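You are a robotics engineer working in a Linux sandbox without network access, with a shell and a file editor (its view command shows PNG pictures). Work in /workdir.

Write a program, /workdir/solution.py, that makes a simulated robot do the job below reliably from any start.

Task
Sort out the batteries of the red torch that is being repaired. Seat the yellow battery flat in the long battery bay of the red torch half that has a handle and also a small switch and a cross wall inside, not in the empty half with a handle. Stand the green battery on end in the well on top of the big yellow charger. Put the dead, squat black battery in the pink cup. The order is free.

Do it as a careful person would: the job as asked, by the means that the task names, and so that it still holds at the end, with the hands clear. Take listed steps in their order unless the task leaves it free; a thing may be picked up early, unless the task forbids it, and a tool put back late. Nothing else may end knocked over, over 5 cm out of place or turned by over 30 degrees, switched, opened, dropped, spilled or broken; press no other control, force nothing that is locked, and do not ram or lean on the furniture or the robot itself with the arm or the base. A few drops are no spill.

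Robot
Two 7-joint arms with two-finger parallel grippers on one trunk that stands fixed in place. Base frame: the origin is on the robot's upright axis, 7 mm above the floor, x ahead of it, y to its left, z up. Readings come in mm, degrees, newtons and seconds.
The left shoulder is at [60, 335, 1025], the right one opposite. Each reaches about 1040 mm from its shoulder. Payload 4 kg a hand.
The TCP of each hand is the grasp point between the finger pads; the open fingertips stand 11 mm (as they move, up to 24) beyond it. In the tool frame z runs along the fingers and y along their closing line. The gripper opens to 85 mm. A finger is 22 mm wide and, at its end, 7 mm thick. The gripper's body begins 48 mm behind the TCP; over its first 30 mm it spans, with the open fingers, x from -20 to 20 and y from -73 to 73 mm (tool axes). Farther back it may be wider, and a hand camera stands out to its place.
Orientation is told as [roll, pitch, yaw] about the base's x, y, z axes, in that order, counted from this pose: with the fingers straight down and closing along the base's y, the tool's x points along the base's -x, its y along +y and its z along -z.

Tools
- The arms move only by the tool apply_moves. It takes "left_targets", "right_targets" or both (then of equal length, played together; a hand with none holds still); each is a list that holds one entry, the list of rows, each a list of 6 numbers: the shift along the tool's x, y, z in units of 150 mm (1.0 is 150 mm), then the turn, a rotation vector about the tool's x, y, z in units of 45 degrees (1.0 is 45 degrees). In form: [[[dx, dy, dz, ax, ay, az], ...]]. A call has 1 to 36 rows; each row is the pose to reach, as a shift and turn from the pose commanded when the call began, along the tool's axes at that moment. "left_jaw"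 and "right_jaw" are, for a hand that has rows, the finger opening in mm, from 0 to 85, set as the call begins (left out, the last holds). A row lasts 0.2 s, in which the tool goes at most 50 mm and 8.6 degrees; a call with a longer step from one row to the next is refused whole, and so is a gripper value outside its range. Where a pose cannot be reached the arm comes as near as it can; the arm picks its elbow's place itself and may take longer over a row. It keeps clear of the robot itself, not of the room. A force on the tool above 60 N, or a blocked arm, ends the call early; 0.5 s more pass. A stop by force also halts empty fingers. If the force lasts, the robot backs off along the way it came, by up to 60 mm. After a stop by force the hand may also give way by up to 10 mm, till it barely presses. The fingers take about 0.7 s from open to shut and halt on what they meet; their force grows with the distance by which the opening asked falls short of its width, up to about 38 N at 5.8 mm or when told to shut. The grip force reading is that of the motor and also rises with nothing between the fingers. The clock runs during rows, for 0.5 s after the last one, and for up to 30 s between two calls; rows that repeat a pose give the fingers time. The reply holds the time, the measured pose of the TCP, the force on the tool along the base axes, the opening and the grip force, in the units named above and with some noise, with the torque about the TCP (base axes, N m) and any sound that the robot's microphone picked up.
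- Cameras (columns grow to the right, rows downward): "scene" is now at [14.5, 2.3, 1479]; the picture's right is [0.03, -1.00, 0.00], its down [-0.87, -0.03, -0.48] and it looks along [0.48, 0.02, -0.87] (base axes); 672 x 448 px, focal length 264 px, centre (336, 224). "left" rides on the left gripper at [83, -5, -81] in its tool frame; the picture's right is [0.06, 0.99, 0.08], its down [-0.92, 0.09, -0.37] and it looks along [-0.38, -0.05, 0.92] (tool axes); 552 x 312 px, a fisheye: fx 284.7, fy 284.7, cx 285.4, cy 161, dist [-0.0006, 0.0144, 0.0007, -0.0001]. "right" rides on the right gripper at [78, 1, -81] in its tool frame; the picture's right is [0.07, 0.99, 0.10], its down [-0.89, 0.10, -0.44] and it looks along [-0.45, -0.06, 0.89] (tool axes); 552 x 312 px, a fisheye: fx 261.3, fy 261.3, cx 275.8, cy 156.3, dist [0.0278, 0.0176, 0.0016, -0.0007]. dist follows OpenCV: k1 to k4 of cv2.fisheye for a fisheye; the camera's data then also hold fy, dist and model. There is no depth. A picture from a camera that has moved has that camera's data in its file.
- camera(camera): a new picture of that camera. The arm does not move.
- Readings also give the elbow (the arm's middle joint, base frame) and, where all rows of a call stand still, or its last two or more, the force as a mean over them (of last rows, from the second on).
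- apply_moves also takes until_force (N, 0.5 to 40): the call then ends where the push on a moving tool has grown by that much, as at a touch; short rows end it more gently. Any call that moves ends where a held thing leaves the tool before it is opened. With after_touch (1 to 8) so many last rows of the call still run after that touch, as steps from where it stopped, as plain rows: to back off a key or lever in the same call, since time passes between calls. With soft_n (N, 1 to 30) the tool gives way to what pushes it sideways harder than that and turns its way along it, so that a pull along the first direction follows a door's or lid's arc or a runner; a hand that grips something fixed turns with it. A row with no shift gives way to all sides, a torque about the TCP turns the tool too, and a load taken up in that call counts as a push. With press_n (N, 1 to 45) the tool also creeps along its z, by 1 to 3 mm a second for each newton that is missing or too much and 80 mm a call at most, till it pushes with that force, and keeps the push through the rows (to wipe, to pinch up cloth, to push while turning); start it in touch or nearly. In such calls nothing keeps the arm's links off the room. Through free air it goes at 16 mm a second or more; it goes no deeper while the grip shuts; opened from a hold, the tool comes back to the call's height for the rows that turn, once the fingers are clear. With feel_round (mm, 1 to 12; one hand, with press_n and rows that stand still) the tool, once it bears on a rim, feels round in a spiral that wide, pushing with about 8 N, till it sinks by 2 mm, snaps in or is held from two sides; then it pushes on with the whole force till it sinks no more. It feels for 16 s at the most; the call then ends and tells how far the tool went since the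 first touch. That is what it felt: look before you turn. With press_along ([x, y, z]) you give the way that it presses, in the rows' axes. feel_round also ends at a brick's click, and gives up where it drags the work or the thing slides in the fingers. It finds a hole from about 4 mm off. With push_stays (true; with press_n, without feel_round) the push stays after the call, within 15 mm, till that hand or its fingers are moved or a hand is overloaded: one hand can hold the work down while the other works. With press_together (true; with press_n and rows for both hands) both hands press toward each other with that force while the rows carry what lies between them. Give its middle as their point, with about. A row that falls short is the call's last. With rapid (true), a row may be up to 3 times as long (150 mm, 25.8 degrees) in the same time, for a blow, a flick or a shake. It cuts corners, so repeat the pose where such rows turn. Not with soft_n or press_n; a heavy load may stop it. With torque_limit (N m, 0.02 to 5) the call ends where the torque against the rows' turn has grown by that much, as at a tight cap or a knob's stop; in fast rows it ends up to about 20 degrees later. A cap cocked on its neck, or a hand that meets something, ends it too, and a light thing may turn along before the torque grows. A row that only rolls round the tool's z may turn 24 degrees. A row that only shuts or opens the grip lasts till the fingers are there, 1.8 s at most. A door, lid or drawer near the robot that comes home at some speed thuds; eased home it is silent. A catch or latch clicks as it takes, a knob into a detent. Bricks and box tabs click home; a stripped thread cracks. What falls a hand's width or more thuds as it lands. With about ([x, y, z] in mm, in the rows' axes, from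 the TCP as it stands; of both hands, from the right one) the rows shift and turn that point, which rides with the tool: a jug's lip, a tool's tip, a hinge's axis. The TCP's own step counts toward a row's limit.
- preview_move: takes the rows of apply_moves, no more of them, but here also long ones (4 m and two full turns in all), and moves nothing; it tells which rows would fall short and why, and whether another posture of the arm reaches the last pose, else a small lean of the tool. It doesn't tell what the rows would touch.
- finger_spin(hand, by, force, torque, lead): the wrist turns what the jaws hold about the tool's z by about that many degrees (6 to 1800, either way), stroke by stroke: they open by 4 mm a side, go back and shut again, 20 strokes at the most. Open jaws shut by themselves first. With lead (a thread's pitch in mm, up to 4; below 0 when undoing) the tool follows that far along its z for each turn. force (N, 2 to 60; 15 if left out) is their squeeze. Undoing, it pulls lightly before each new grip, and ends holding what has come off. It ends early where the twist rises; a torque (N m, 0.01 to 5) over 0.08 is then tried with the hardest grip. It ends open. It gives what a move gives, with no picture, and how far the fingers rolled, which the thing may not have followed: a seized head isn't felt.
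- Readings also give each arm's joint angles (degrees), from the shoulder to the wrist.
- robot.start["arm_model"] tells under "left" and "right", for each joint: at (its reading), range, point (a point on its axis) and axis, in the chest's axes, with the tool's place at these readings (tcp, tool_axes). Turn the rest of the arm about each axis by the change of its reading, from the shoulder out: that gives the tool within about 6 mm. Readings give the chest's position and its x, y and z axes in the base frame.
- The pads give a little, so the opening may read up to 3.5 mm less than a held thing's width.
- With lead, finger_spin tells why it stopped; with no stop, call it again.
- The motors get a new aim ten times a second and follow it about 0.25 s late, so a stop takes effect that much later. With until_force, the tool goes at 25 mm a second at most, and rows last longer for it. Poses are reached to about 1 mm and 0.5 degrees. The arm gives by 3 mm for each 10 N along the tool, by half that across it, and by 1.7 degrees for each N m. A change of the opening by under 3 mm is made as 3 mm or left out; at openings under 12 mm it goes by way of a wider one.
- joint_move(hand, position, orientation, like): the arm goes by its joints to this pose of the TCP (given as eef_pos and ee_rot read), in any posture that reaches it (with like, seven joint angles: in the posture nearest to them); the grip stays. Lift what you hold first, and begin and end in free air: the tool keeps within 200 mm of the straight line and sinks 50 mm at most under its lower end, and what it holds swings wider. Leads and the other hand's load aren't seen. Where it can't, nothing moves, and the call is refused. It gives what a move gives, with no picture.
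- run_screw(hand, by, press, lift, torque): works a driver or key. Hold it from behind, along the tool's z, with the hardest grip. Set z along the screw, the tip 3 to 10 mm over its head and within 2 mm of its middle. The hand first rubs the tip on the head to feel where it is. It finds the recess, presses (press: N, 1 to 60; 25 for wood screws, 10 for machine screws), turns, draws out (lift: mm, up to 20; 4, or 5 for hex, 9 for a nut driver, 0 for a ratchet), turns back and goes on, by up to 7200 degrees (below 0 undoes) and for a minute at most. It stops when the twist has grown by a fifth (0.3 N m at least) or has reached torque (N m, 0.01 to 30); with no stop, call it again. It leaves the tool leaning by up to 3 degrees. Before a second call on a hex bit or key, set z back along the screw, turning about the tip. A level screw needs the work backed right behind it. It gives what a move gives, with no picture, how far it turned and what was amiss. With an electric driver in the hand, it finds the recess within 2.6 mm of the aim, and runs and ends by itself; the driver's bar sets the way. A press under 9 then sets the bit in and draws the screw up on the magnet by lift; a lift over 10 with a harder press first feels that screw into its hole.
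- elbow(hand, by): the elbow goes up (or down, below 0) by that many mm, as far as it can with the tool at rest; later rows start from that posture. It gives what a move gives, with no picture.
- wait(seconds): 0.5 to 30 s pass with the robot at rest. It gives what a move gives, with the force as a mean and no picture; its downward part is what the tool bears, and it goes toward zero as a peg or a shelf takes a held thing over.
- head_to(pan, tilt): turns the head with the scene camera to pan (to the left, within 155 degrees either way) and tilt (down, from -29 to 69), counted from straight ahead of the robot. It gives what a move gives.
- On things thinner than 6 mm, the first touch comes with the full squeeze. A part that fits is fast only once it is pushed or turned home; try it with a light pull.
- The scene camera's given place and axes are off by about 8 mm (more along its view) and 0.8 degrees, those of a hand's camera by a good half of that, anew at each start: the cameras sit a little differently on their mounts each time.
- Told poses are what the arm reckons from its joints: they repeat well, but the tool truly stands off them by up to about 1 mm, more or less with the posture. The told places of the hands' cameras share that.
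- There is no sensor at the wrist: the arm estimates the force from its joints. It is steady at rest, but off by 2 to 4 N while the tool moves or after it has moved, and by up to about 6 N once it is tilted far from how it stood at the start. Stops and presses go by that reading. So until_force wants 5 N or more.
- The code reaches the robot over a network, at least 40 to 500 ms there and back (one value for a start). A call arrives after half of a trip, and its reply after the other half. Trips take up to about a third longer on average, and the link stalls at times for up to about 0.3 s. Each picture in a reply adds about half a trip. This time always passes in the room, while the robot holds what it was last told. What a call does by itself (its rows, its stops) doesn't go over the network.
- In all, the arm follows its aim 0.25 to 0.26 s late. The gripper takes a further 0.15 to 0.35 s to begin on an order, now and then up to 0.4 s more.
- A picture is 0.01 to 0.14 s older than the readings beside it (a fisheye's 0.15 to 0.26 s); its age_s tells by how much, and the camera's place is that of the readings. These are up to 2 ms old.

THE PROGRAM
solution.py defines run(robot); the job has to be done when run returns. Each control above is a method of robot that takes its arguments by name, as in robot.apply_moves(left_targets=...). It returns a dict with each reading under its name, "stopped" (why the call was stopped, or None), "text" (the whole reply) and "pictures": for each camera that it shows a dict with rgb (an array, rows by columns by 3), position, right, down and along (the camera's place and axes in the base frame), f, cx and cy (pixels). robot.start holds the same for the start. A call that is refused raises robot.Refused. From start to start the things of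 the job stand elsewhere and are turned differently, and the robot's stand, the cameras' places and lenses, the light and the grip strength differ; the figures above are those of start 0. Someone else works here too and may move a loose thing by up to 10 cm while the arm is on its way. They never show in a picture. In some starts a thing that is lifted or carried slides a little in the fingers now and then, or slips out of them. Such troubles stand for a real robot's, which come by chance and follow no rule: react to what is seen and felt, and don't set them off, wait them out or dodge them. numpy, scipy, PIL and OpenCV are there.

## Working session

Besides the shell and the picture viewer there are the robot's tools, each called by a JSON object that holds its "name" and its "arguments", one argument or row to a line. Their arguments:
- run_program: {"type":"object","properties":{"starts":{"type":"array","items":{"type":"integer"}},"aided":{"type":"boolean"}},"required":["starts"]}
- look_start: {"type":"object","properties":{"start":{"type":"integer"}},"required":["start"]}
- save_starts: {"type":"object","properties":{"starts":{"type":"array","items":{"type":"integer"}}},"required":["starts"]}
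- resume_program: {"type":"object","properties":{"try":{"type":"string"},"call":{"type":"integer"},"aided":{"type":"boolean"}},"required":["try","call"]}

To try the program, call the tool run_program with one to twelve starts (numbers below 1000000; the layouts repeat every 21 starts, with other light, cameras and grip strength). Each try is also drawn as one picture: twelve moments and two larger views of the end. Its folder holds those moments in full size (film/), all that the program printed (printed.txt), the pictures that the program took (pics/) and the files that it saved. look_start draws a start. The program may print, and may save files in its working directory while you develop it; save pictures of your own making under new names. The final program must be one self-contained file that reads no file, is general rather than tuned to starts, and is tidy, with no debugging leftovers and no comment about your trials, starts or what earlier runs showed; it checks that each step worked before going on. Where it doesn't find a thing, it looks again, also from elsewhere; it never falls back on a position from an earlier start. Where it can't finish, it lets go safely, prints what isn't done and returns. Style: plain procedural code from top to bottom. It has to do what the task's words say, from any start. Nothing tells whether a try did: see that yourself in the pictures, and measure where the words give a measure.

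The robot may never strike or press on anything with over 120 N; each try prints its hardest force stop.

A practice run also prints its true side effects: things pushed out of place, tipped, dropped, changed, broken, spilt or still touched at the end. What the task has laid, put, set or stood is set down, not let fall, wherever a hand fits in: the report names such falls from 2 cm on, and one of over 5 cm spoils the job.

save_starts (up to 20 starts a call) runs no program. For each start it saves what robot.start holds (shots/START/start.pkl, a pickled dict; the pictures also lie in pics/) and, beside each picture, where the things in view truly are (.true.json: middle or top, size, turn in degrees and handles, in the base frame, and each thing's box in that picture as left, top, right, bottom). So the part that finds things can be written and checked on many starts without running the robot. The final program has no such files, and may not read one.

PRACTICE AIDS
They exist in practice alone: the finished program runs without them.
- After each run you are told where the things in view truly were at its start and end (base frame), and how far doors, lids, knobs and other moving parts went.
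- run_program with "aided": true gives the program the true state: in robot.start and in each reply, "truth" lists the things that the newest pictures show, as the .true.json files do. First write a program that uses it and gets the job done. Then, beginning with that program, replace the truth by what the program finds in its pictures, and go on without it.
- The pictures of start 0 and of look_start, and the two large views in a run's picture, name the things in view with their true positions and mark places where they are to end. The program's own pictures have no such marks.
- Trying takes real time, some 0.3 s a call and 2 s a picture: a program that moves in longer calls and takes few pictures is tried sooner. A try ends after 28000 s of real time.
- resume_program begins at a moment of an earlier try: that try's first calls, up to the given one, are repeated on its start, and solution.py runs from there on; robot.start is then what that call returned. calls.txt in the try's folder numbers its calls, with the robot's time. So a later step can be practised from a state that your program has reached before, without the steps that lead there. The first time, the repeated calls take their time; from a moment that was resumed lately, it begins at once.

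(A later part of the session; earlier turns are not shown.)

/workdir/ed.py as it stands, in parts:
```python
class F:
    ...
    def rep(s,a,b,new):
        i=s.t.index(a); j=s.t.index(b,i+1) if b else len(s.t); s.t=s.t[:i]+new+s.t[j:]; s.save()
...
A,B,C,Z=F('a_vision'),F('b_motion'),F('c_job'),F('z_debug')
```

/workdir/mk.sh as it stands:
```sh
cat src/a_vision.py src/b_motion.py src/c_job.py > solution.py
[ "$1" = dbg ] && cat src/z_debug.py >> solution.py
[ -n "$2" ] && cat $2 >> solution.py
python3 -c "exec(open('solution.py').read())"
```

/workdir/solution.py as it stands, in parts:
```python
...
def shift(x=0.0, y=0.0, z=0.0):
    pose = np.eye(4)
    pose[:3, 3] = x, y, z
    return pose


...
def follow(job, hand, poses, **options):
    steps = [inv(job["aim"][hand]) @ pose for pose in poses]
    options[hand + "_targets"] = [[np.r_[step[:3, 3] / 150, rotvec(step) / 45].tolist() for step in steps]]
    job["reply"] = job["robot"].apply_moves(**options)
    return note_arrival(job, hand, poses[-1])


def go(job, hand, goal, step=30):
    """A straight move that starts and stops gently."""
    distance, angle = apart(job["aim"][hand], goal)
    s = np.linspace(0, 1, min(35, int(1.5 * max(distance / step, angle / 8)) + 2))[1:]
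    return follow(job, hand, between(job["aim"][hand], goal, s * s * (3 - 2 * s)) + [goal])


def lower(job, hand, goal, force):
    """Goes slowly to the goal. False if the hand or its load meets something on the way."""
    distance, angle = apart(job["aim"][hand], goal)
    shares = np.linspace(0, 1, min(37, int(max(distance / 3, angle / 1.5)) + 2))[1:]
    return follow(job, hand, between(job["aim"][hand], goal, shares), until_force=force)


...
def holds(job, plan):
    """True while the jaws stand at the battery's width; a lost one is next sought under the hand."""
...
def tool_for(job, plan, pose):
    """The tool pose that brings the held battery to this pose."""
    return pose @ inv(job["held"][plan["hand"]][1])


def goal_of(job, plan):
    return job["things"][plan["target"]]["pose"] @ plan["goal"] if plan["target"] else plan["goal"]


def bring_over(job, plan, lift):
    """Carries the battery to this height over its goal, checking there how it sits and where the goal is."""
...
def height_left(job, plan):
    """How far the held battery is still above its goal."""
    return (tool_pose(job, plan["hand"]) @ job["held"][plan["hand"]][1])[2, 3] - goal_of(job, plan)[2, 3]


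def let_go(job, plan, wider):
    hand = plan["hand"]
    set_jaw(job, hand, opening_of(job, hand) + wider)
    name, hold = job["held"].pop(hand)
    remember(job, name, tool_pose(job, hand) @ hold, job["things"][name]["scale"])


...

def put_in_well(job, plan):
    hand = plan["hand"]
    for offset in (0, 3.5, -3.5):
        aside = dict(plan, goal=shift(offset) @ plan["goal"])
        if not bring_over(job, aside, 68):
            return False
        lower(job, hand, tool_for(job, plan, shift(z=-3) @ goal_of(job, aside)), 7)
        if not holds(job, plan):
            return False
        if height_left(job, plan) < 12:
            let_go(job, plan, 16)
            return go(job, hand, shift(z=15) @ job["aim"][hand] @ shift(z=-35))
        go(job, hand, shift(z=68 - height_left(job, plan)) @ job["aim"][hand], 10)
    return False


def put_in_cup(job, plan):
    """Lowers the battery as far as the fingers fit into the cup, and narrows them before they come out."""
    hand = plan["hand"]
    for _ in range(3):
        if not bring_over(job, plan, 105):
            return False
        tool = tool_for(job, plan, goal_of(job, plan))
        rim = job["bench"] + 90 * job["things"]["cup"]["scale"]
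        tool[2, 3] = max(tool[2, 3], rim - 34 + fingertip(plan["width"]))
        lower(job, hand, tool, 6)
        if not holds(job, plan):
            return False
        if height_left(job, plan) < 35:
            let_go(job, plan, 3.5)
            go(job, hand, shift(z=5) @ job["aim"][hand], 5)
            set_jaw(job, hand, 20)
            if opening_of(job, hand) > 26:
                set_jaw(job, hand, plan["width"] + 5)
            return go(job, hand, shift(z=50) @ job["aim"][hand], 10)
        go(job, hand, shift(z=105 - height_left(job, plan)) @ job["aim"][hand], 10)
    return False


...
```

```bash
cd /workdir && cat src/a_vision.py; cat ed.py ev.sh pr.sh; ls
```

```text
"""Sorts the torch batteries: green into the charger, black into the cup, yellow into the torch.

Lengths are in mm, angles in degrees, and poses are 4 x 4 matrices in the base frame.
"""
import itertools

import cv2
import numpy as np
from scipy.optimize import least_squares
from scipy.spatial.transform import Rotation

inv, norm = np.linalg.inv, np.linalg.norm


# ---------------------------------------------------------------- geometry

def shift(x=0.0, y=0.0, z=0.0):
    pose = np.eye(4)
    pose[:3, 3] = x, y, z
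    return pose


def turn(axes, angles):
    pose = np.eye(4)
    pose[:3, :3] = Rotation.from_euler(axes, angles, degrees=True).as_matrix()
    return pose


def carry(pose, points):
    return np.asarray(points, float) @ pose[:3, :3].T + pose[:3, 3]


def wrap(angle):
    return (angle + 180) % 360 - 180


def heading(vector):
    return np.degrees(np.arctan2(vector[1], vector[0]))


def rotvec(pose):
    return Rotation.from_matrix(pose[:3, :3]).as_rotvec(degrees=True)


def apart(a, b):
    """Distance and angle between two poses."""
    return norm(a[:3, 3] - b[:3, 3]), norm(rotvec(inv(a) @ b))


def corners(low, high):
    return np.array(list(itertools.product(*zip(low, high))), float)


# ---------------------------------------------------------------- shapes of the things
# An edge sample is a row: point, normal of its face, outward direction, and whether the
# colour changes there even when the edge is not part of the outline.

def line_edges(a, b, face, out, marked=False):
    a, b = np.array(a, float), np.array(b, float)
    length = norm(b - a)
    steps = np.linspace(2.5 / length, 1 - 2.5 / length, max(2, int(length / 3)))
    return [[*(a + s * (b - a)), *face, *out, marked] for s in steps]


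def rim_edges(points, z, marked=False):
    """Edges along a level line that has the material on its left."""
    edges = []
        way = np.subtract(b, a) / norm(np.subtract(b, a))
        edges += line_edges([*a, z], [*b, z], [0, 0, 1], [way[1], -way[0], 0], marked)
    return edges


def box_edges(low, high, capped=False):
    """Edges of a box; a capped one goes on in another colour beyond its +x face."""
    edges, bounds, unit = [], {-1: low, 1: high}, np.eye(3)
    for (i, j, k), s, t in itertools.product(itertools.permutations(range(3)), (-1, 1), (-1, 1)):
        if capped and (i, s) == (0, 1):
            continue
        base = unit[i] * bounds[s][i] + unit[j] * bounds[t][j]
        edges += line_edges(base + unit[k] * low[k], base + unit[k] * high[k],
                            s * unit[i], t * unit[j], capped and (j, t) == (0, 1))
    return edges


def circle(radius, z):
    angles = np.radians(np.arange(0, 360, 6))
    return np.column_stack([radius * np.cos(angles), radius * np.sin(angles), 0 * angles + z])


def prism(points, low, high):
    return np.array([[x, y, z] for x, y in points for z in (low, high)], float)


def battery_shape(colour, half, low, high, capped):
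    """x runs toward the terminals, y along the width, z through the thickness.

    half is the half size overall; low and high bound the part that has the colour.
    """
    rests = [shift(z=half[2]), shift(z=half[0]) @ turn("y", -90), shift(z=half[1]) @ turn("x", 90)]
    shape = {"colour": colour, "half": np.array(half), "rests": rests if capped else rests[:2],
             "solids": [corners(low, high)], "edges": np.array(box_edges(low, high, capped)),
             "bounds": (-np.array(half), np.array(half)), "level": 25, "span": half[0] + 10}
    if capped:
        shape["cap"] = {"colour": "black", "edges": np.array(box_edges((high[0], *low[1:]), (44, *high[1:])))}
    return shape


def torch_shape():
    """The origin lies under the middle of the bay; x runs toward the cross wall."""
    outer = [(75, 32.5), (52, 52), (34, 63.5), (18, 69), (-10, 71.5), (-42, 73.5), (-58, 69),
             (-68, 58), (-71, 44), (-69, 29)]
    inner = [(60, 29), (46, 43), (34, 53), (18, 58), (-10, 60), (-42, 61), (-52, 59),
             (-57, 53), (-58, 44), (-56, 29)]
    handle = [prism(outer[i:i + 2] + inner[i:i + 2], 20, 26) for i in range(len(outer) - 1)]
    shell = np.vstack([corners((-74, -28.5, 10), (101, 28.5, 26)), corners((-66, -18, 0), (101, 18, 0))])
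    strut = prism([(24, 28), (29.5, 28), (34, 55), (29, 55)], 24, 26)
    edges = rim_edges([(110, 28.5), (76, 28.5)], 26) + rim_edges(outer, 26)
    edges += rim_edges([(-74, 28.5), (-74, -28.5), (76, -28.5)], 26)
    edges += rim_edges([(97, -28.5), (112, -28.5)], 26)
    edges += rim_edges([(29, 54), (24, 28.5), (-52, 28.5)], 26)
    edges += rim_edges([(54, 28.5), (29.5, 28.5), (33, 48)], 26)
    return {"colour": "red", "rests": [np.eye(4)], "solids": [shell, strut] + handle,
            "edges": np.array(edges), "bounds": ((-74, -33, 0), (116, 74, 26)), "level": 22, "span": 120}


def charger_shape():
    """The origin lies under the middle of the well; x runs along the well's short side."""
    low, high = (-80, -90, 0), (70, 40, 75)
    well = [(-18, -25), (-18, 25), (18, 25), (18, -25), (-18, -25)]
    edges = [e for e in box_edges(low, high) if e[2] > 5] + rim_edges(well, 75, True)
    return {"colour": "glossy yellow", "rests": [np.eye(4)], "solids": [corners(low, high)],
            "edges": np.array(edges), "bounds": (low, (70, 40, 84)), "level": 60, "span": 135}


def cup_shape():
    edges = [[*p, 0, 0, 1, p[0] / 45, p[1] / 45, -0.1, False] for p in circle(45, 90)]
    return {"colour": "pink", "rests": [np.eye(4)], "solids": [np.vstack([circle(45, 90), circle(35, 0)])],
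            "edges": np.array(edges), "bounds": ((-45, -45, 0), (45, 45, 90)), "level": 60, "span": 65}


SHAPES = {
    "green battery": battery_shape("green", (47.5, 22, 15), (-47.5, -21.6, -14.3), (30.9, 21.6, 14.3), True),
    "yellow battery": battery_shape("yellow", (47.5, 22, 15), (-47.5, -21.6, -14.3), (30.9, 21.6, 14.3), True),
    "black battery": battery_shape("black", (23, 23.5, 17), (-22.7, -22.8, -15.7), (22.7, 22.8, 15.7), False),
    "torch": torch_shape(), "charger": charger_shape(), "cup": cup_shape()}


def fingertip(opening):
    """How far the fingertips stand beyond the TCP at this opening."""
    return np.sqrt(57.5 ** 2 - (opening / 2 - 5.7) ** 2) - 33


# ---------------------------------------------------------------- pictures

def camera_frame(pic, fix=None):
    """Place and axes of the camera, with the error of its mounting taken out."""
    fix = pic["fix"] if fix is None else fix
    axes = np.column_stack([pic["right"], pic["down"], pic["along"]])
    return pic["position"] + axes @ fix[:3], axes @ cv2.Rodrigues(np.radians(fix[3:]))[0]


def lens(pic, angle):
    return np.polyval([*pic["dist"][::-1], 1], angle ** 2)


def project(pic, points):
    place, axes = camera_frame(pic)
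    seen = (np.asarray(points, float) - place) @ axes
    if "dist" in pic:
        off = np.hypot(seen[..., 0], seen[..., 1]) + 1e-9
        angle = np.minimum(np.arctan2(off, seen[..., 2]), 1.6)
        factor = angle * lens(pic, angle) / off
    else:
        factor = 1 / np.maximum(seen[..., 2], 1)
    focal = pic["f"], pic.get("fy", pic["f"])
    return seen[..., :2] * factor[..., None] * focal + (pic["cx"] - 0.5, pic["cy"] - 0.5)


def resample(image, pixels, outside=0.0):
    pixels = pixels.astype(np.float32)
    return cv2.remap(image, pixels[..., 0], pixels[..., 1], cv2.INTER_LINEAR, borderValue=outside)


def plan_grid(centre, z, reach, cell):
    """A level square of points; columns run along x and rows along y."""
    steps = np.arange(-int(reach / cell), int(reach / cell) + 1) * cell
    x, y = np.meshgrid(centre[0] + steps, centre[1] + steps)
    return np.stack([x, y, np.full(x.shape, z)], -1)


def onto_level(place, ways, z):
    return place + ways * ((z - place[2]) / np.minimum(ways[..., 2], -1e-3))[..., None]


def paint(image, pixels, value):
    hull = cv2.convexHull(np.round(np.clip(pixels, -4000, 4000) * 16).astype(np.int32))
    cv2.fillConvexPoly(image, hull, value, shift=4)


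def ramp(value, zero, one):
    return np.clip((value - zero) / (one - zero), 0, 1)


def develop(raw, fix):
    """A picture that is white-balanced on the bench, with a mask of where its view is open."""
    rgb = np.asarray(raw["rgb"], np.float32)
    soft = cv2.GaussianBlur(rgb, (0, 0), 2)[::3, ::3].reshape(-1, 3) + 1
    pale = soft[soft.min(1) >= np.percentile(soft.min(1), 85)]
    white = np.median(pale / pale.mean(1, keepdims=True), 0) * np.median(pale.mean(1))
    return dict(raw, fix=fix, position=np.array(raw["position"], float), rgb=(rgb / white).astype(np.float32),
                open=np.ones(rgb.shape[:2], np.float32))


def hide_fingers(pic, tool, opening):
    tip, pad = fingertip(opening), opening / 2
    parts = [((-13, pad - 1.5, tip - 40), (13, pad + 10, tip + 2)),
             ((-20, pad - 3, -45), (20, pad + 36, tip - 37)),
             ((-20, pad + 10, -70), (20, 76, -35))]
    for side, (low, high) in itertools.product((-1, 1), parts):
        paint(pic["open"], project(pic, carry(tool, corners(low, high) * (1, side, 1))), 0)


def likeness(pic, colour):
    """For each pixel, from 0 to 1, how much it has this colour."""
    if colour not in pic:
        rgb = cv2.GaussianBlur(pic["rgb"], (0, 0), 1.0 if colour in ("pink", "bench") else 0.5)
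        hue, sat, value = cv2.split(cv2.cvtColor(rgb, cv2.COLOR_RGB2HSV))
        if colour == "yellow":
            like = ramp(abs(wrap(hue - 53)), 22, 15) * ramp(sat, 0.3, 0.5) * ramp(sat * value, 0.17, 0.3)
        elif colour == "glossy yellow":
            glare = ramp(abs(wrap(hue - 63)), 28, 20) * ramp(sat, 0.08, 0.2) * ramp(value, 0.85, 0.97)
            like = np.maximum(likeness(pic, "yellow"), glare)
        elif colour == "green":
            like = ramp(abs(wrap(hue - 138)), 48, 35) * ramp(sat, 0.14, 0.28) * ramp(sat * value, 0.03, 0.07)
        elif colour == "red":
            like = ramp(abs(wrap(hue + 4)), 28, 19) * ramp(sat, 0.28, 0.48) * ramp(sat * value, 0.1, 0.2)
        elif colour == "pink":
            like = (ramp(abs(wrap(hue + 5)), 45, 30) * ramp(sat, 0.05, 0.1) * ramp(sat, 0.5, 0.38)
                    * ramp(value, 0.1, 0.25))
        elif colour == "black":
            like = ramp(value, 0.55, 0.38) * ramp(sat * value, 0.1, 0.05)
        else:
            like = ramp(sat, 0.3, 0.2) * ramp(value, 0.35, 0.5)
        pic[colour] = like.astype(np.float32)
    return pic[colour]


def mean_at(pics, image_of, points):
    """Mean of a quantity over points of the room, as far as the pictures show them."""
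    total, count = 0.0, 0.0
    for pic in pics:
        pixels = project(pic, points)[None]
        shown = resample(pic["open"], pixels)
        total += (resample(image_of(pic), pixels) * shown).sum()
        count += shown.sum()
    return total / count if count > 0.2 * len(points) else np.nan


def colour_at(pics, colour, points):
    return mean_at(pics, lambda pic: likeness(pic, colour), points)


def brightness_at(pics, points):
    return mean_at(pics, lambda pic: pic["rgb"].max(2), points)


def patch(pose, low, high):
    return carry(pose, list(itertools.product(*[np.unique(np.linspace(a, b, 7)) for a, b in zip(low, high)])))


# ---------------------------------------------------------------- camera calibration

def bench_texture(pic, grid, blur):
    pixels = project(pic, grid)
    grey = resample(pic["rgb"].mean(2), pixels)
    bare = resample(likeness(pic, "bench") * pic["open"], pixels) > 0.4
    return cv2.GaussianBlur(grey, (0, 0), blur) - cv2.GaussianBlur(grey, (0, 0), 4), bare.astype(np.uint8)


def bench_matches(a, b, z, search):
    """Rays, in each camera's axes, to speckles of the bench that both pictures show."""
    frames = camera_frame(a), camera_frame(b)
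    grid = plan_grid(np.mean([onto_level(p, axes[:, 2], z) for p, axes in frames], 0), z, 280, 1.2)
    (first, bare_a), (second, bare_b) = bench_texture(a, grid, 0.8), bench_texture(b, grid, 0.8)
    bare = cv2.erode(bare_a & bare_b, np.ones((25, 25), np.uint8))
    size, far, pairs = 11, 11 + search, []
    for r, c in itertools.product(range(far, len(grid) - far, 11), repeat=2):
        if not bare[r, c]:
            continue
        score = cv2.matchTemplate(second[r - far:r + far + 1, c - far:c + far + 1],
                                  first[r - size:r + size + 1, c - size:c + size + 1], cv2.TM_CCOEFF_NORMED)
        _, best, _, (x, y) = cv2.minMaxLoc(score)
        if best > 0.6 and min(x, y) > 0 and max(x, y) < 2 * search:
            dx, dy = peak_offset(*score[y, x - 1:x + 2]), peak_offset(*score[y - 1:y + 2, x])
            pairs.append([grid[r, c], grid[r, c] + 1.2 * np.array([x + dx - search, y + dy - search, 0])])
    pairs = np.reshape(pairs, (-1, 2, 3))
    return [(pairs[:, i] - place) @ axes for i, (place, axes) in enumerate(frames)]


def peak_offset(before, peak, after):
    return np.clip(0.5 * (before - after) / np.minimum(before + after - 2 * peak, -1e-9), -1, 1)


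def rough_bench_height(pairs):
    """The level at which pairs of pictures, taken side by side, agree best."""
    def agreement(z):
        total = 0.0
        for a, b in pairs:
            place, axes = camera_frame(a)
            grid = plan_grid(onto_level(place, axes[:, 2], z), z, 200, 2.5)
            (first, bare_a), (second, bare_b) = bench_texture(a, grid, 0.8), bench_texture(b, grid, 0.8)
            bare = cv2.erode(bare_a & bare_b, np.ones((9, 9), np.uint8)) > 0
            total += np.sum(np.sign(first[bare] * second[bare])) / (bare.sum() + 1000)
        return total
    return max(np.arange(690.0, 831.0, 4.0), key=agreement)


def solve_mounts(views, z):
    """Sets each hand camera's mounting error so that its views of the bench agree.

    Returns the height of the bench and the least number of good matches of a camera.
    """
    fixes = [pics[0]["fix"] for pics in views]
    for search in (20, 6, 3):
        matches = [(k, a, b, *bench_matches(a, b, z, search))
                   for k, pics in enumerate(views) for a, b in itertools.combinations(pics, 2)]

        def gaps(x):
            found = []
            for k, a, b, rays_a, rays_b in matches:
                (pa, axes_a), (pb, axes_b) = (camera_frame(pic, x[6 * k:6 * k + 6]) for pic in (a, b))
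                found.append(onto_level(pa, rays_a @ axes_a.T, x[-1]) - onto_level(pb, rays_b @ axes_b.T, x[-1]))
            return np.vstack(found)[:, :2]

        spread = np.tile([10, 10, 10, 1, 1, 1], len(views))
        x = least_squares(lambda x: np.r_[gaps(x).ravel(), x[:-1] / spread], np.r_[np.ravel(fixes), z],
                          loss="soft_l1" if search > 10 else "cauchy", f_scale=0.6, max_nfev=60).x
        for k, fix in enumerate(fixes):
            fix[:] = x[6 * k:6 * k + 6]
        z = x[-1]
    owner = np.concatenate([np.full(len(m[3]), m[0]) for m in matches])
    return z, np.bincount(owner[norm(gaps(x), axis=1) < 1], minlength=len(views)).min()


# ---------------------------------------------------------------- finding things in pictures

def outline_matches(pic, name, bench, centre, reach, count=4):
    """Resting poses near the centre at which the thing's outline covers its colour, best first."""
    shape = SHAPES[name]
    z, cell = bench + shape["level"], 3.0 if shape["span"] > 100 else 2.0
    size, slack = int(1.25 * shape["span"] / cell) + 12, int(0.45 * shape["span"] / cell)
    border = size + slack
    grid = plan_grid(centre, z, reach + border * cell, cell)
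    pixels = project(pic, grid)
    shown = resample(pic["open"], pixels)
    plan = resample(likeness(pic, shape["colour"]), pixels) * shown + 0.3 * (1 - shown)
    width = min(0.4 * shape["span"], 25 if name == "torch" else 60) / cell
    blobs = cv2.GaussianBlur(plan, (0, 0), width) - cv2.GaussianBlur(plan, (0, 0), 1.8 * width)
    blobs = blobs[border:-border, border:-border].copy()
    place, middle = camera_frame(pic)[0], shape["solids"][0].mean(0)
    found = []
    for _ in range(count):
        _, strength, _, (c, r) = cv2.minMaxLoc(blobs)
        if strength < 0.05:
            break
        cv2.circle(blobs, (c, r), int(1.6 * slack), 0, -1)
        seed, window = grid[r + border, c + border], plan[r:r + 2 * border + 1, c:c + 2 * border + 1]
        for rest in shape["rests"]:
            tried = []
            for yaw in range(0, {"cup": 1, "torch": 360}.get(name, 180), 6):
                pose = turn("z", yaw) @ rest
                pose = shift(*(seed - carry(pose, middle))[:2], bench) @ pose
                inside = np.zeros((4 * size + 2, 4 * size + 2), np.float32)
                for solid in shape["solids"]:
                    flat = onto_level(place, carry(pose, solid) - place, z) - seed
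                    paint(inside, 2 * (flat[:, :2] / cell + size) + 0.5, 1)
                inside = cv2.resize(inside, None, fx=0.5, fy=0.5, interpolation=cv2.INTER_AREA) ** 2
                around = cv2.dilate(inside, np.ones((3, 3), np.uint8), iterations=4) - inside
                score = cv2.matchTemplate(window, inside / inside.sum() - around / around.sum(), cv2.TM_CCORR)
                _, best, _, (x, y) = cv2.minMaxLoc(score)
                tried.append((best, shift((x - slack) * cell, (y - slack) * cell) @ pose))
            found.append(max(tried, key=lambda entry: entry[0]))
    return sorted(found, key=lambda entry: -entry[0])


def edge_points(pic, name, pose, scale, search, above):
    """Looks across each visible edge of the thing for the place where its colour ends."""
    shape, sight = SHAPES[name], camera_frame(pic)[0] - pose[:3, 3]
    if "cap" in shape and sight @ pose[:3, 0] > 0.9 * norm(sight):  # from that end, little but the cap shows
        shape = shape["cap"]
    slant = 0.01 if norm(sight) < 160 else 0.25  # from afar, a face seen edge-on is too thin to tell
    edges = shape["edges"]
    points = carry(pose, edges[:, :3] * scale)
    face, out = edges[:, 3:6] @ pose[:3, :3].T, edges[:, 6:9] @ pose[:3, :3].T
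    view = camera_frame(pic)[0] - points
    view /= norm(view, axis=1, keepdims=True)
    pixels = project(pic, points)
    keep = ((view * face).sum(1) > slant) & (((view * out).sum(1) < 0.01) | (edges[:, 9] > 0)) & (points[:, 2] > above)
    keep &= resample(cv2.erode(pic["open"], np.ones((5, 5), np.uint8), borderValue=0), pixels[None])[0] > 0.99
    if not keep.any():
        return np.zeros((0, 3)), np.zeros((0, 2)), np.zeros((0, 2)), np.zeros(0, bool)
    points, face, out, pixels = points[keep], face[keep], out[keep], pixels[keep]
    along = project(pic, points + np.cross(face, out)) - pixels
    along /= norm(along, axis=1, keepdims=True)
    across = along[:, ::-1] * (1, -1)
    across *= np.sign((across * (project(pic, points + out) - pixels)).sum(1))[:, None]
    steps = np.arange(-search - 3, search + 3.1, 0.5)
    lines = [pixels[:, None] + steps[:, None] * across[:, None] + side * along[:, None] for side in (-1, 0, 1)]
    rgb = np.mean([resample(pic["rgb"], line) for line in lines], 0)
    like = np.mean([resample(likeness(pic, shape["colour"]), line) for line in lines], 0)
    tone = like * rgb.max(2) if name == "charger" else like
    change = norm(rgb[:, 7:-3] + rgb[:, 6:-4] - rgb[:, 4:-6] - rgb[:, 3:-7], axis=2) / 2
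    merit = np.sqrt(change) * like[:, :-10] * (0.15 + np.clip(tone[:, :-10] - tone[:, 10:], -0.15, 1))
    merit = merit[:, 1:-1] * ((change[:, 1:-1] >= change[:, :-2]) & (change[:, 1:-1] > change[:, 2:]))
    rows, best = np.arange(len(pixels)), merit.argmax(1)
    offset = steps[best + 6] + 0.5 * peak_offset(*(change[rows, best + k] for k in range(3)))
    return edges[keep, :3], pixels + offset[:, None] * across, across, merit[rows, best] > 0.05


def fit_edges(pics, name, start, freedom, axes=np.eye(3), scale=1.0, search=8, above=-np.inf):
    """Moves a pose till the thing's edges lie on those in the pictures.

    freedom tells how far it may shift along and turn about the axes, and grow in percent.
    Returns the pose, the scale and, for each visible edge, whether it was found in place.
    """
    freedom = np.maximum(freedom, 1e-4)

    def varied(x):
        pose = shift(*(axes @ x[:3])) @ start
        pose[:3, :3] = cv2.Rodrigues(np.radians(axes @ x[3:6]))[0] @ start[:3, :3]
        return pose, scale * (1 + x[6] / 100)

    def misses(x, looks):
        pose, size = varied(x)
        return np.concatenate([((project(pic, carry(pose, points * size)) - pixels) * across).sum(1)
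                               for pic, (points, pixels, across, _) in zip(pics, looks)])

    x = np.zeros(7)
    for reach in (search, max(4, search // 2), 3, 2):
        looks = [edge_points(pic, name, *varied(x), reach, above) for pic in pics]
        good = np.concatenate([look[3] for look in looks])
        if good.sum() < 8:
            return start, scale, np.zeros(len(good), bool)
        for tolerance in np.geomspace(reach / 2, max(0.5, reach / 6), 4):
            miss = misses(x, looks)
            slope = np.column_stack([(misses(x + 0.01 * unit, looks) - miss) / 0.01 for unit in np.eye(7)])
            weighted = slope.T * (good / (1 + (miss / tolerance) ** 2) ** 2)
            x -= np.linalg.solve(weighted @ slope + np.diag(freedom ** -2.0), weighted @ miss + x / freedom ** 2)
    return *varied(x), good & (abs(misses(x, looks)) < 1.2)


def share_of(hits):
    """The share of edges that were found; too few edges count as a poor fit."""
    return hits.sum() / max(len(hits), 25)
class F:
    def __init__(s,p): s.p='src/'+p+'.py'; s.t=open(s.p).read()
    def rep(s,a,b,new):
        i=s.t.index(a); j=s.t.index(b,i+1) if b else len(s.t); s.t=s.t[:i]+new+s.t[j:]; s.save()
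    def sub(s,a,b,n=1):
        assert s.t.count(a)>=1,a
        assert n==0 or s.t.count(a)==n,(a,s.t.count(a)); s.t=s.t.replace(a,b); s.save()
    def save(s): open(s.p,'w').write(s.t)
A,B,C,Z=F('a_vision'),F('b_motion'),F('c_job'),F('z_debug')
# usage: ev.sh run : unusual events
for d in runs/$(printf %03d $1)_*; do echo "== $d"; grep -E "FALSE|REFUSED|LIKE|THERE.*False|^[^ ]" $d/full.txt | grep -vE "^(SEE|PLAN|INPLACE|CAL|Done|cpu|The .* slipped)" | grep -vE "lower<put_on_bench.*e\[.* [0-7]\.[0-9 ]\].*TOUCH" | sed -E 's/stopped( in row [0-9]+)? \((left|right) hand\): //; s/the held thing left the tool/LOST/; s/ j\[[^]]*\]//; s/ F\[[^]]*\]//; s/FALSE//' | cut -c1-130; done
# usage: pr.sh run start [extra filter]
f=$(find runs/$(printf %03d $1)_start$2 -name full.txt)
if [ "$3" = all ]; then cut -c1-240 $f; else grep -E "^[^ ]|THERE|LIKE|HOLD|FALSE|truth|fit " $f | cut -c1-220; fi
V003.pkl
base0.py
base1.py
cal003.pkl
dev.py
ed.py
ev.sh
hm.py
holds.pkl
lg.py
m2.py
mk.sh
mont.py
pics
pr.sh
runs
shots
solution.py
src
start0
t1.py
t10.py
t11.py
t12.py
t13.py
t14.py
t15.py
t2.py
t3.py
t4.py
t5.py
t6.py
t7.py
t8.py
t9.py
tab.py
v
vis0.py
```

```bash
cd /workdir && cat > /tmp/e.py <<'EOF'
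from ed import *
C.rep("def put_in_well", "def put_in_cup", '''def put_in_well(job, plan):
    """Lowers the battery into the well; where it meets the rim, the hand feels round for the opening."""
    hand = plan["hand"]
    for _ in range(3):
        if not bring_over(job, plan, 68):
            return False
        lower(job, hand, tool_for(job, plan, shift(z=-3) @ goal_of(job, plan)), 7)
        if holds(job, plan) and height_left(job, plan) >= 12:
            aim = job["aim"][hand]
            follow(job, hand, [aim] * 10, press_n=8, feel_round=6, press_along=(-aim[2, :3]).tolist())
        if not holds(job, plan):
            return False
        if height_left(job, plan) < 12:
            let_go(job, plan, 16)
            return go(job, hand, shift(z=15) @ job["aim"][hand] @ shift(z=-35))
        go(job, hand, shift(z=68 - height_left(job, plan)) @ job["aim"][hand], 10)
    return False


''')
EOF
PYTHONPATH=. python3 /tmp/e.py && bash mk.sh && cp solution.py sol_v18_nodebug.py && tail -5 solution.py
```

```text
            park(job, hand)
    except robot.Refused as refusal:
        print("The robot refused a move:", refusal)
    for name, target in TARGETS.items():
        print("Done:" if done[name] else "Not done:", f"the {name} into the {target}.")
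```

{"name": "run_program", "arguments": {
  "starts": [22,23],
  "aided": false
}}

```text
start 22: the program ran to its end; ended at 561 s after 280 calls; force stops 0; side effects: none; picture: runs/018_start22/film.png
truly, at the start (base frame, mm): yellow battery middle [626.0, -111.0, 781.0], turned -5.0 degrees; torch battery bay top [559.0, 246.0, 771.0], turned -83.0 degrees; green battery middle [539.0, 411.0, 781.0], turned 2.0 degrees; charger well top [536.0, 717.0, 798.0], turned 42.0 degrees; tool stand middle [1171.0, 545.0, 792.0], turned 73.0 degrees; black battery middle [578.0, -176.0, 783.0], turned -94.0 degrees; heap s cup top [671.0, -360.0, 770.0], turned -82.0 degrees; torch case middle [583.0, 228.0, 779.0], turned -83.0 degrees; motor shaft middle [638.0, -41.0, 803.0], turned to 0.0 degrees (shut 0.0, open 360.0); red wire middle [574.0, -63.0, 768.0]; mains cable middle [530.0, -197.0, 748.0]; pink wire middle [530.0, 503.0, 767.0]; torch strap middle [572.0, -236.0, 767.0], its own corners [[627.0, -278.0, 767.0], [533.0, -179.0, 767.0], [518.0, -193.0, 764.0], [612.0, -292.0, 767.0]], 100% lying open; motor cable middle [551.0, 10.0, 768.0]; motor lead middle [563.0, 7.0, 770.0]; fan motor middle [645.0, 28.0, 817.0], turned -96.0 degrees
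truly, at the end (base frame, mm): yellow battery middle [555.0, 249.0, 786.0], turned -83.0 degrees; torch battery bay top [556.0, 248.0, 771.0], turned -83.0 degrees; green battery middle [537.0, 717.0, 845.0], turned -164.0 degrees; tool stand middle [1171.0, 545.0, 792.0], turned 73.0 degrees; black battery middle [672.0, -364.0, 795.0], turned 179.0 degrees; charger switch middle [541.0, 626.0, 846.0], slid to -0.0 (shut 0.0, open 12.0); pink wire middle [530.0, 503.0, 767.0]; black cable middle [442.0, 534.0, 746.0]
truly, parts that move: motor shaft turns from 0 (shut) to 360 (open) degrees: 0 at the start, 0 to 0 on the way, 0 at the end; charger switch slides from 0 (shut) to 12 (open) mm: 0 at the start, 0 to 0 on the way, -0 at the end; carton flap turns from 0 (shut) to 150 (open) degrees: -0 at the start, -0 to -0 on the way, -0 at the end; meter power key slides from 0 (shut) to 2 (open) mm: -0 at the start, -0 to -0 on the way, -0 at the end; tool drawer slides from 0 (shut) to 260 (open) mm: 0 at the start, 0 to 0 on the way, 0 at the end; iron mains switch turns from -12 (shut) to 12 (open) degrees: -12 at the start, -12 to -12 on the way, -12 at the end; minus contact spring slides from 0 (shut) to 3 (open) mm: -0 at the start, -0 to 1 on the way, 1 at the end; plus contact spring slides from 0 (shut) to 3 (open) mm: -0 at the start, -0 to 1 on the way, 1 at the end
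Done: the green battery into the charger.
Done: the yellow battery into the torch.
Done: the black battery into the cup.

start 23: the program ran to its end; ended at 607 s after 255 calls; force stops 0; side effects: none; picture: runs/018_start23/film.png
truly, at the start (base frame, mm): yellow battery middle [557.0, -319.0, 781.0], turned -19.0 degrees; torch battery bay top [578.0, 43.0, 771.0], turned -97.0 degrees; green battery middle [551.0, 193.0, 781.0], turned -92.0 degrees; charger well top [649.0, 426.0, 797.0], turned 100.0 degrees; tool stand middle [1243.0, 219.0, 792.0], turned 32.0 degrees; black battery middle [495.0, -371.0, 783.0], turned -108.0 degrees; heap s cup top [501.0, -594.0, 770.0], turned -82.0 degrees; motor shaft middle [585.0, -253.0, 803.0], turned to 0.0 degrees (shut 0.0, open 360.0); black wire middle [509.0, -255.0, 768.0]; red wire middle [518.0, -260.0, 767.0]; fan motor middle [609.0, -188.0, 817.0], turned -110.0 degrees; charging board middle [566.0, -255.0, 769.0], turned -35.0 degrees; motor lead middle [525.0, -190.0, 770.0]; motor cable middle [514.0, -184.0, 768.0]; torch case middle [597.0, 20.0, 779.0], turned -97.0 degrees; torch strap middle [475.0, -428.0, 767.0], its own corners [[518.0, -481.0, 767.0], [451.0, -363.0, 767.0], [433.0, -373.0, 763.0], [500.0, -491.0, 767.0]], 100% lying open
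truly, at the end (base frame, mm): yellow battery middle [577.0, 50.0, 786.0], turned -97.0 degrees; torch battery bay top [576.0, 49.0, 771.0], turned -97.0 degrees; green battery middle [650.0, 427.0, 844.0], turned 101.0 degrees; charger well top [649.0, 426.0, 797.0], turned 100.0 degrees; tool stand middle [1243.0, 219.0, 792.0], turned 32.0 degrees; black battery middle [494.0, -596.0, 795.0], turned -35.0 degrees; heap s cup top [499.0, -594.0, 770.0], turned -83.0 degrees; plastic cup middle [499.0, -594.0, 811.0], turned -83.0 degrees; torch strap middle [475.0, -428.0, 767.0], its own corners [[518.0, -481.0, 768.0], [451.0, -363.0, 767.0], [433.0, -374.0, 763.0], [500.0, -491.0, 768.0]], 100% lying open
truly, parts that move: motor shaft turns from 0 (shut) to 360 (open) degrees: 0 at the start, 0 to 0 on the way, 0 at the end; charger switch slides from 0 (shut) to 12 (open) mm: 0 at the start, 0 to 0 on the way, 0 at the end; carton flap turns from 0 (shut) to 150 (open) degrees: -0 at the start, -0 to -0 on the way, -0 at the end; meter power key slides from 0 (shut) to 2 (open) mm: -0 at the start, -0 to -0 on the way, -0 at the end; plus contact spring slides from 0 (shut) to 3 (open) mm: -0 at the start, -0 to 1 on the way, 1 at the end; minus contact spring slides from 0 (shut) to 3 (open) mm: -0 at the start, -0 to 1 on the way, 1 at the end; tool drawer slides from 0 (shut) to 260 (open) mm: -0 at the start, -0 to -0 on the way, -0 at the end; torch switch slides from 0 (shut) to 8 (open) mm: 0 at the start, 0 to 0 on the way, 0 at the end
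Done: the green battery into the charger.
Done: the yellow battery into the torch.
Done: the black battery into the cup.
```

View /workdir/runs/018_start23/film.png

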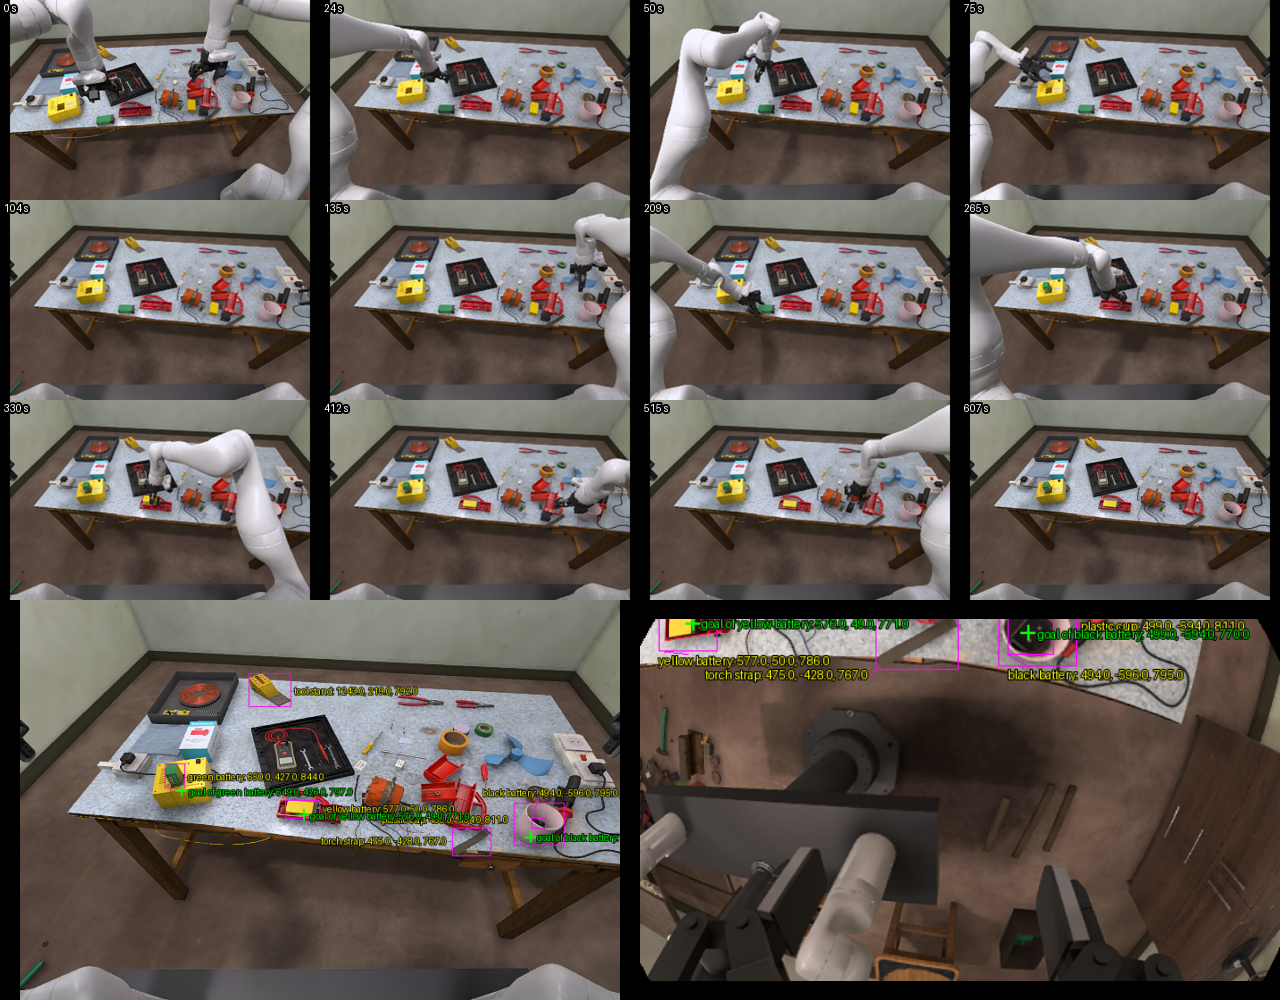

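```bash
cd /workdir && bash mk.sh dbg
```

```text
(no output)
```

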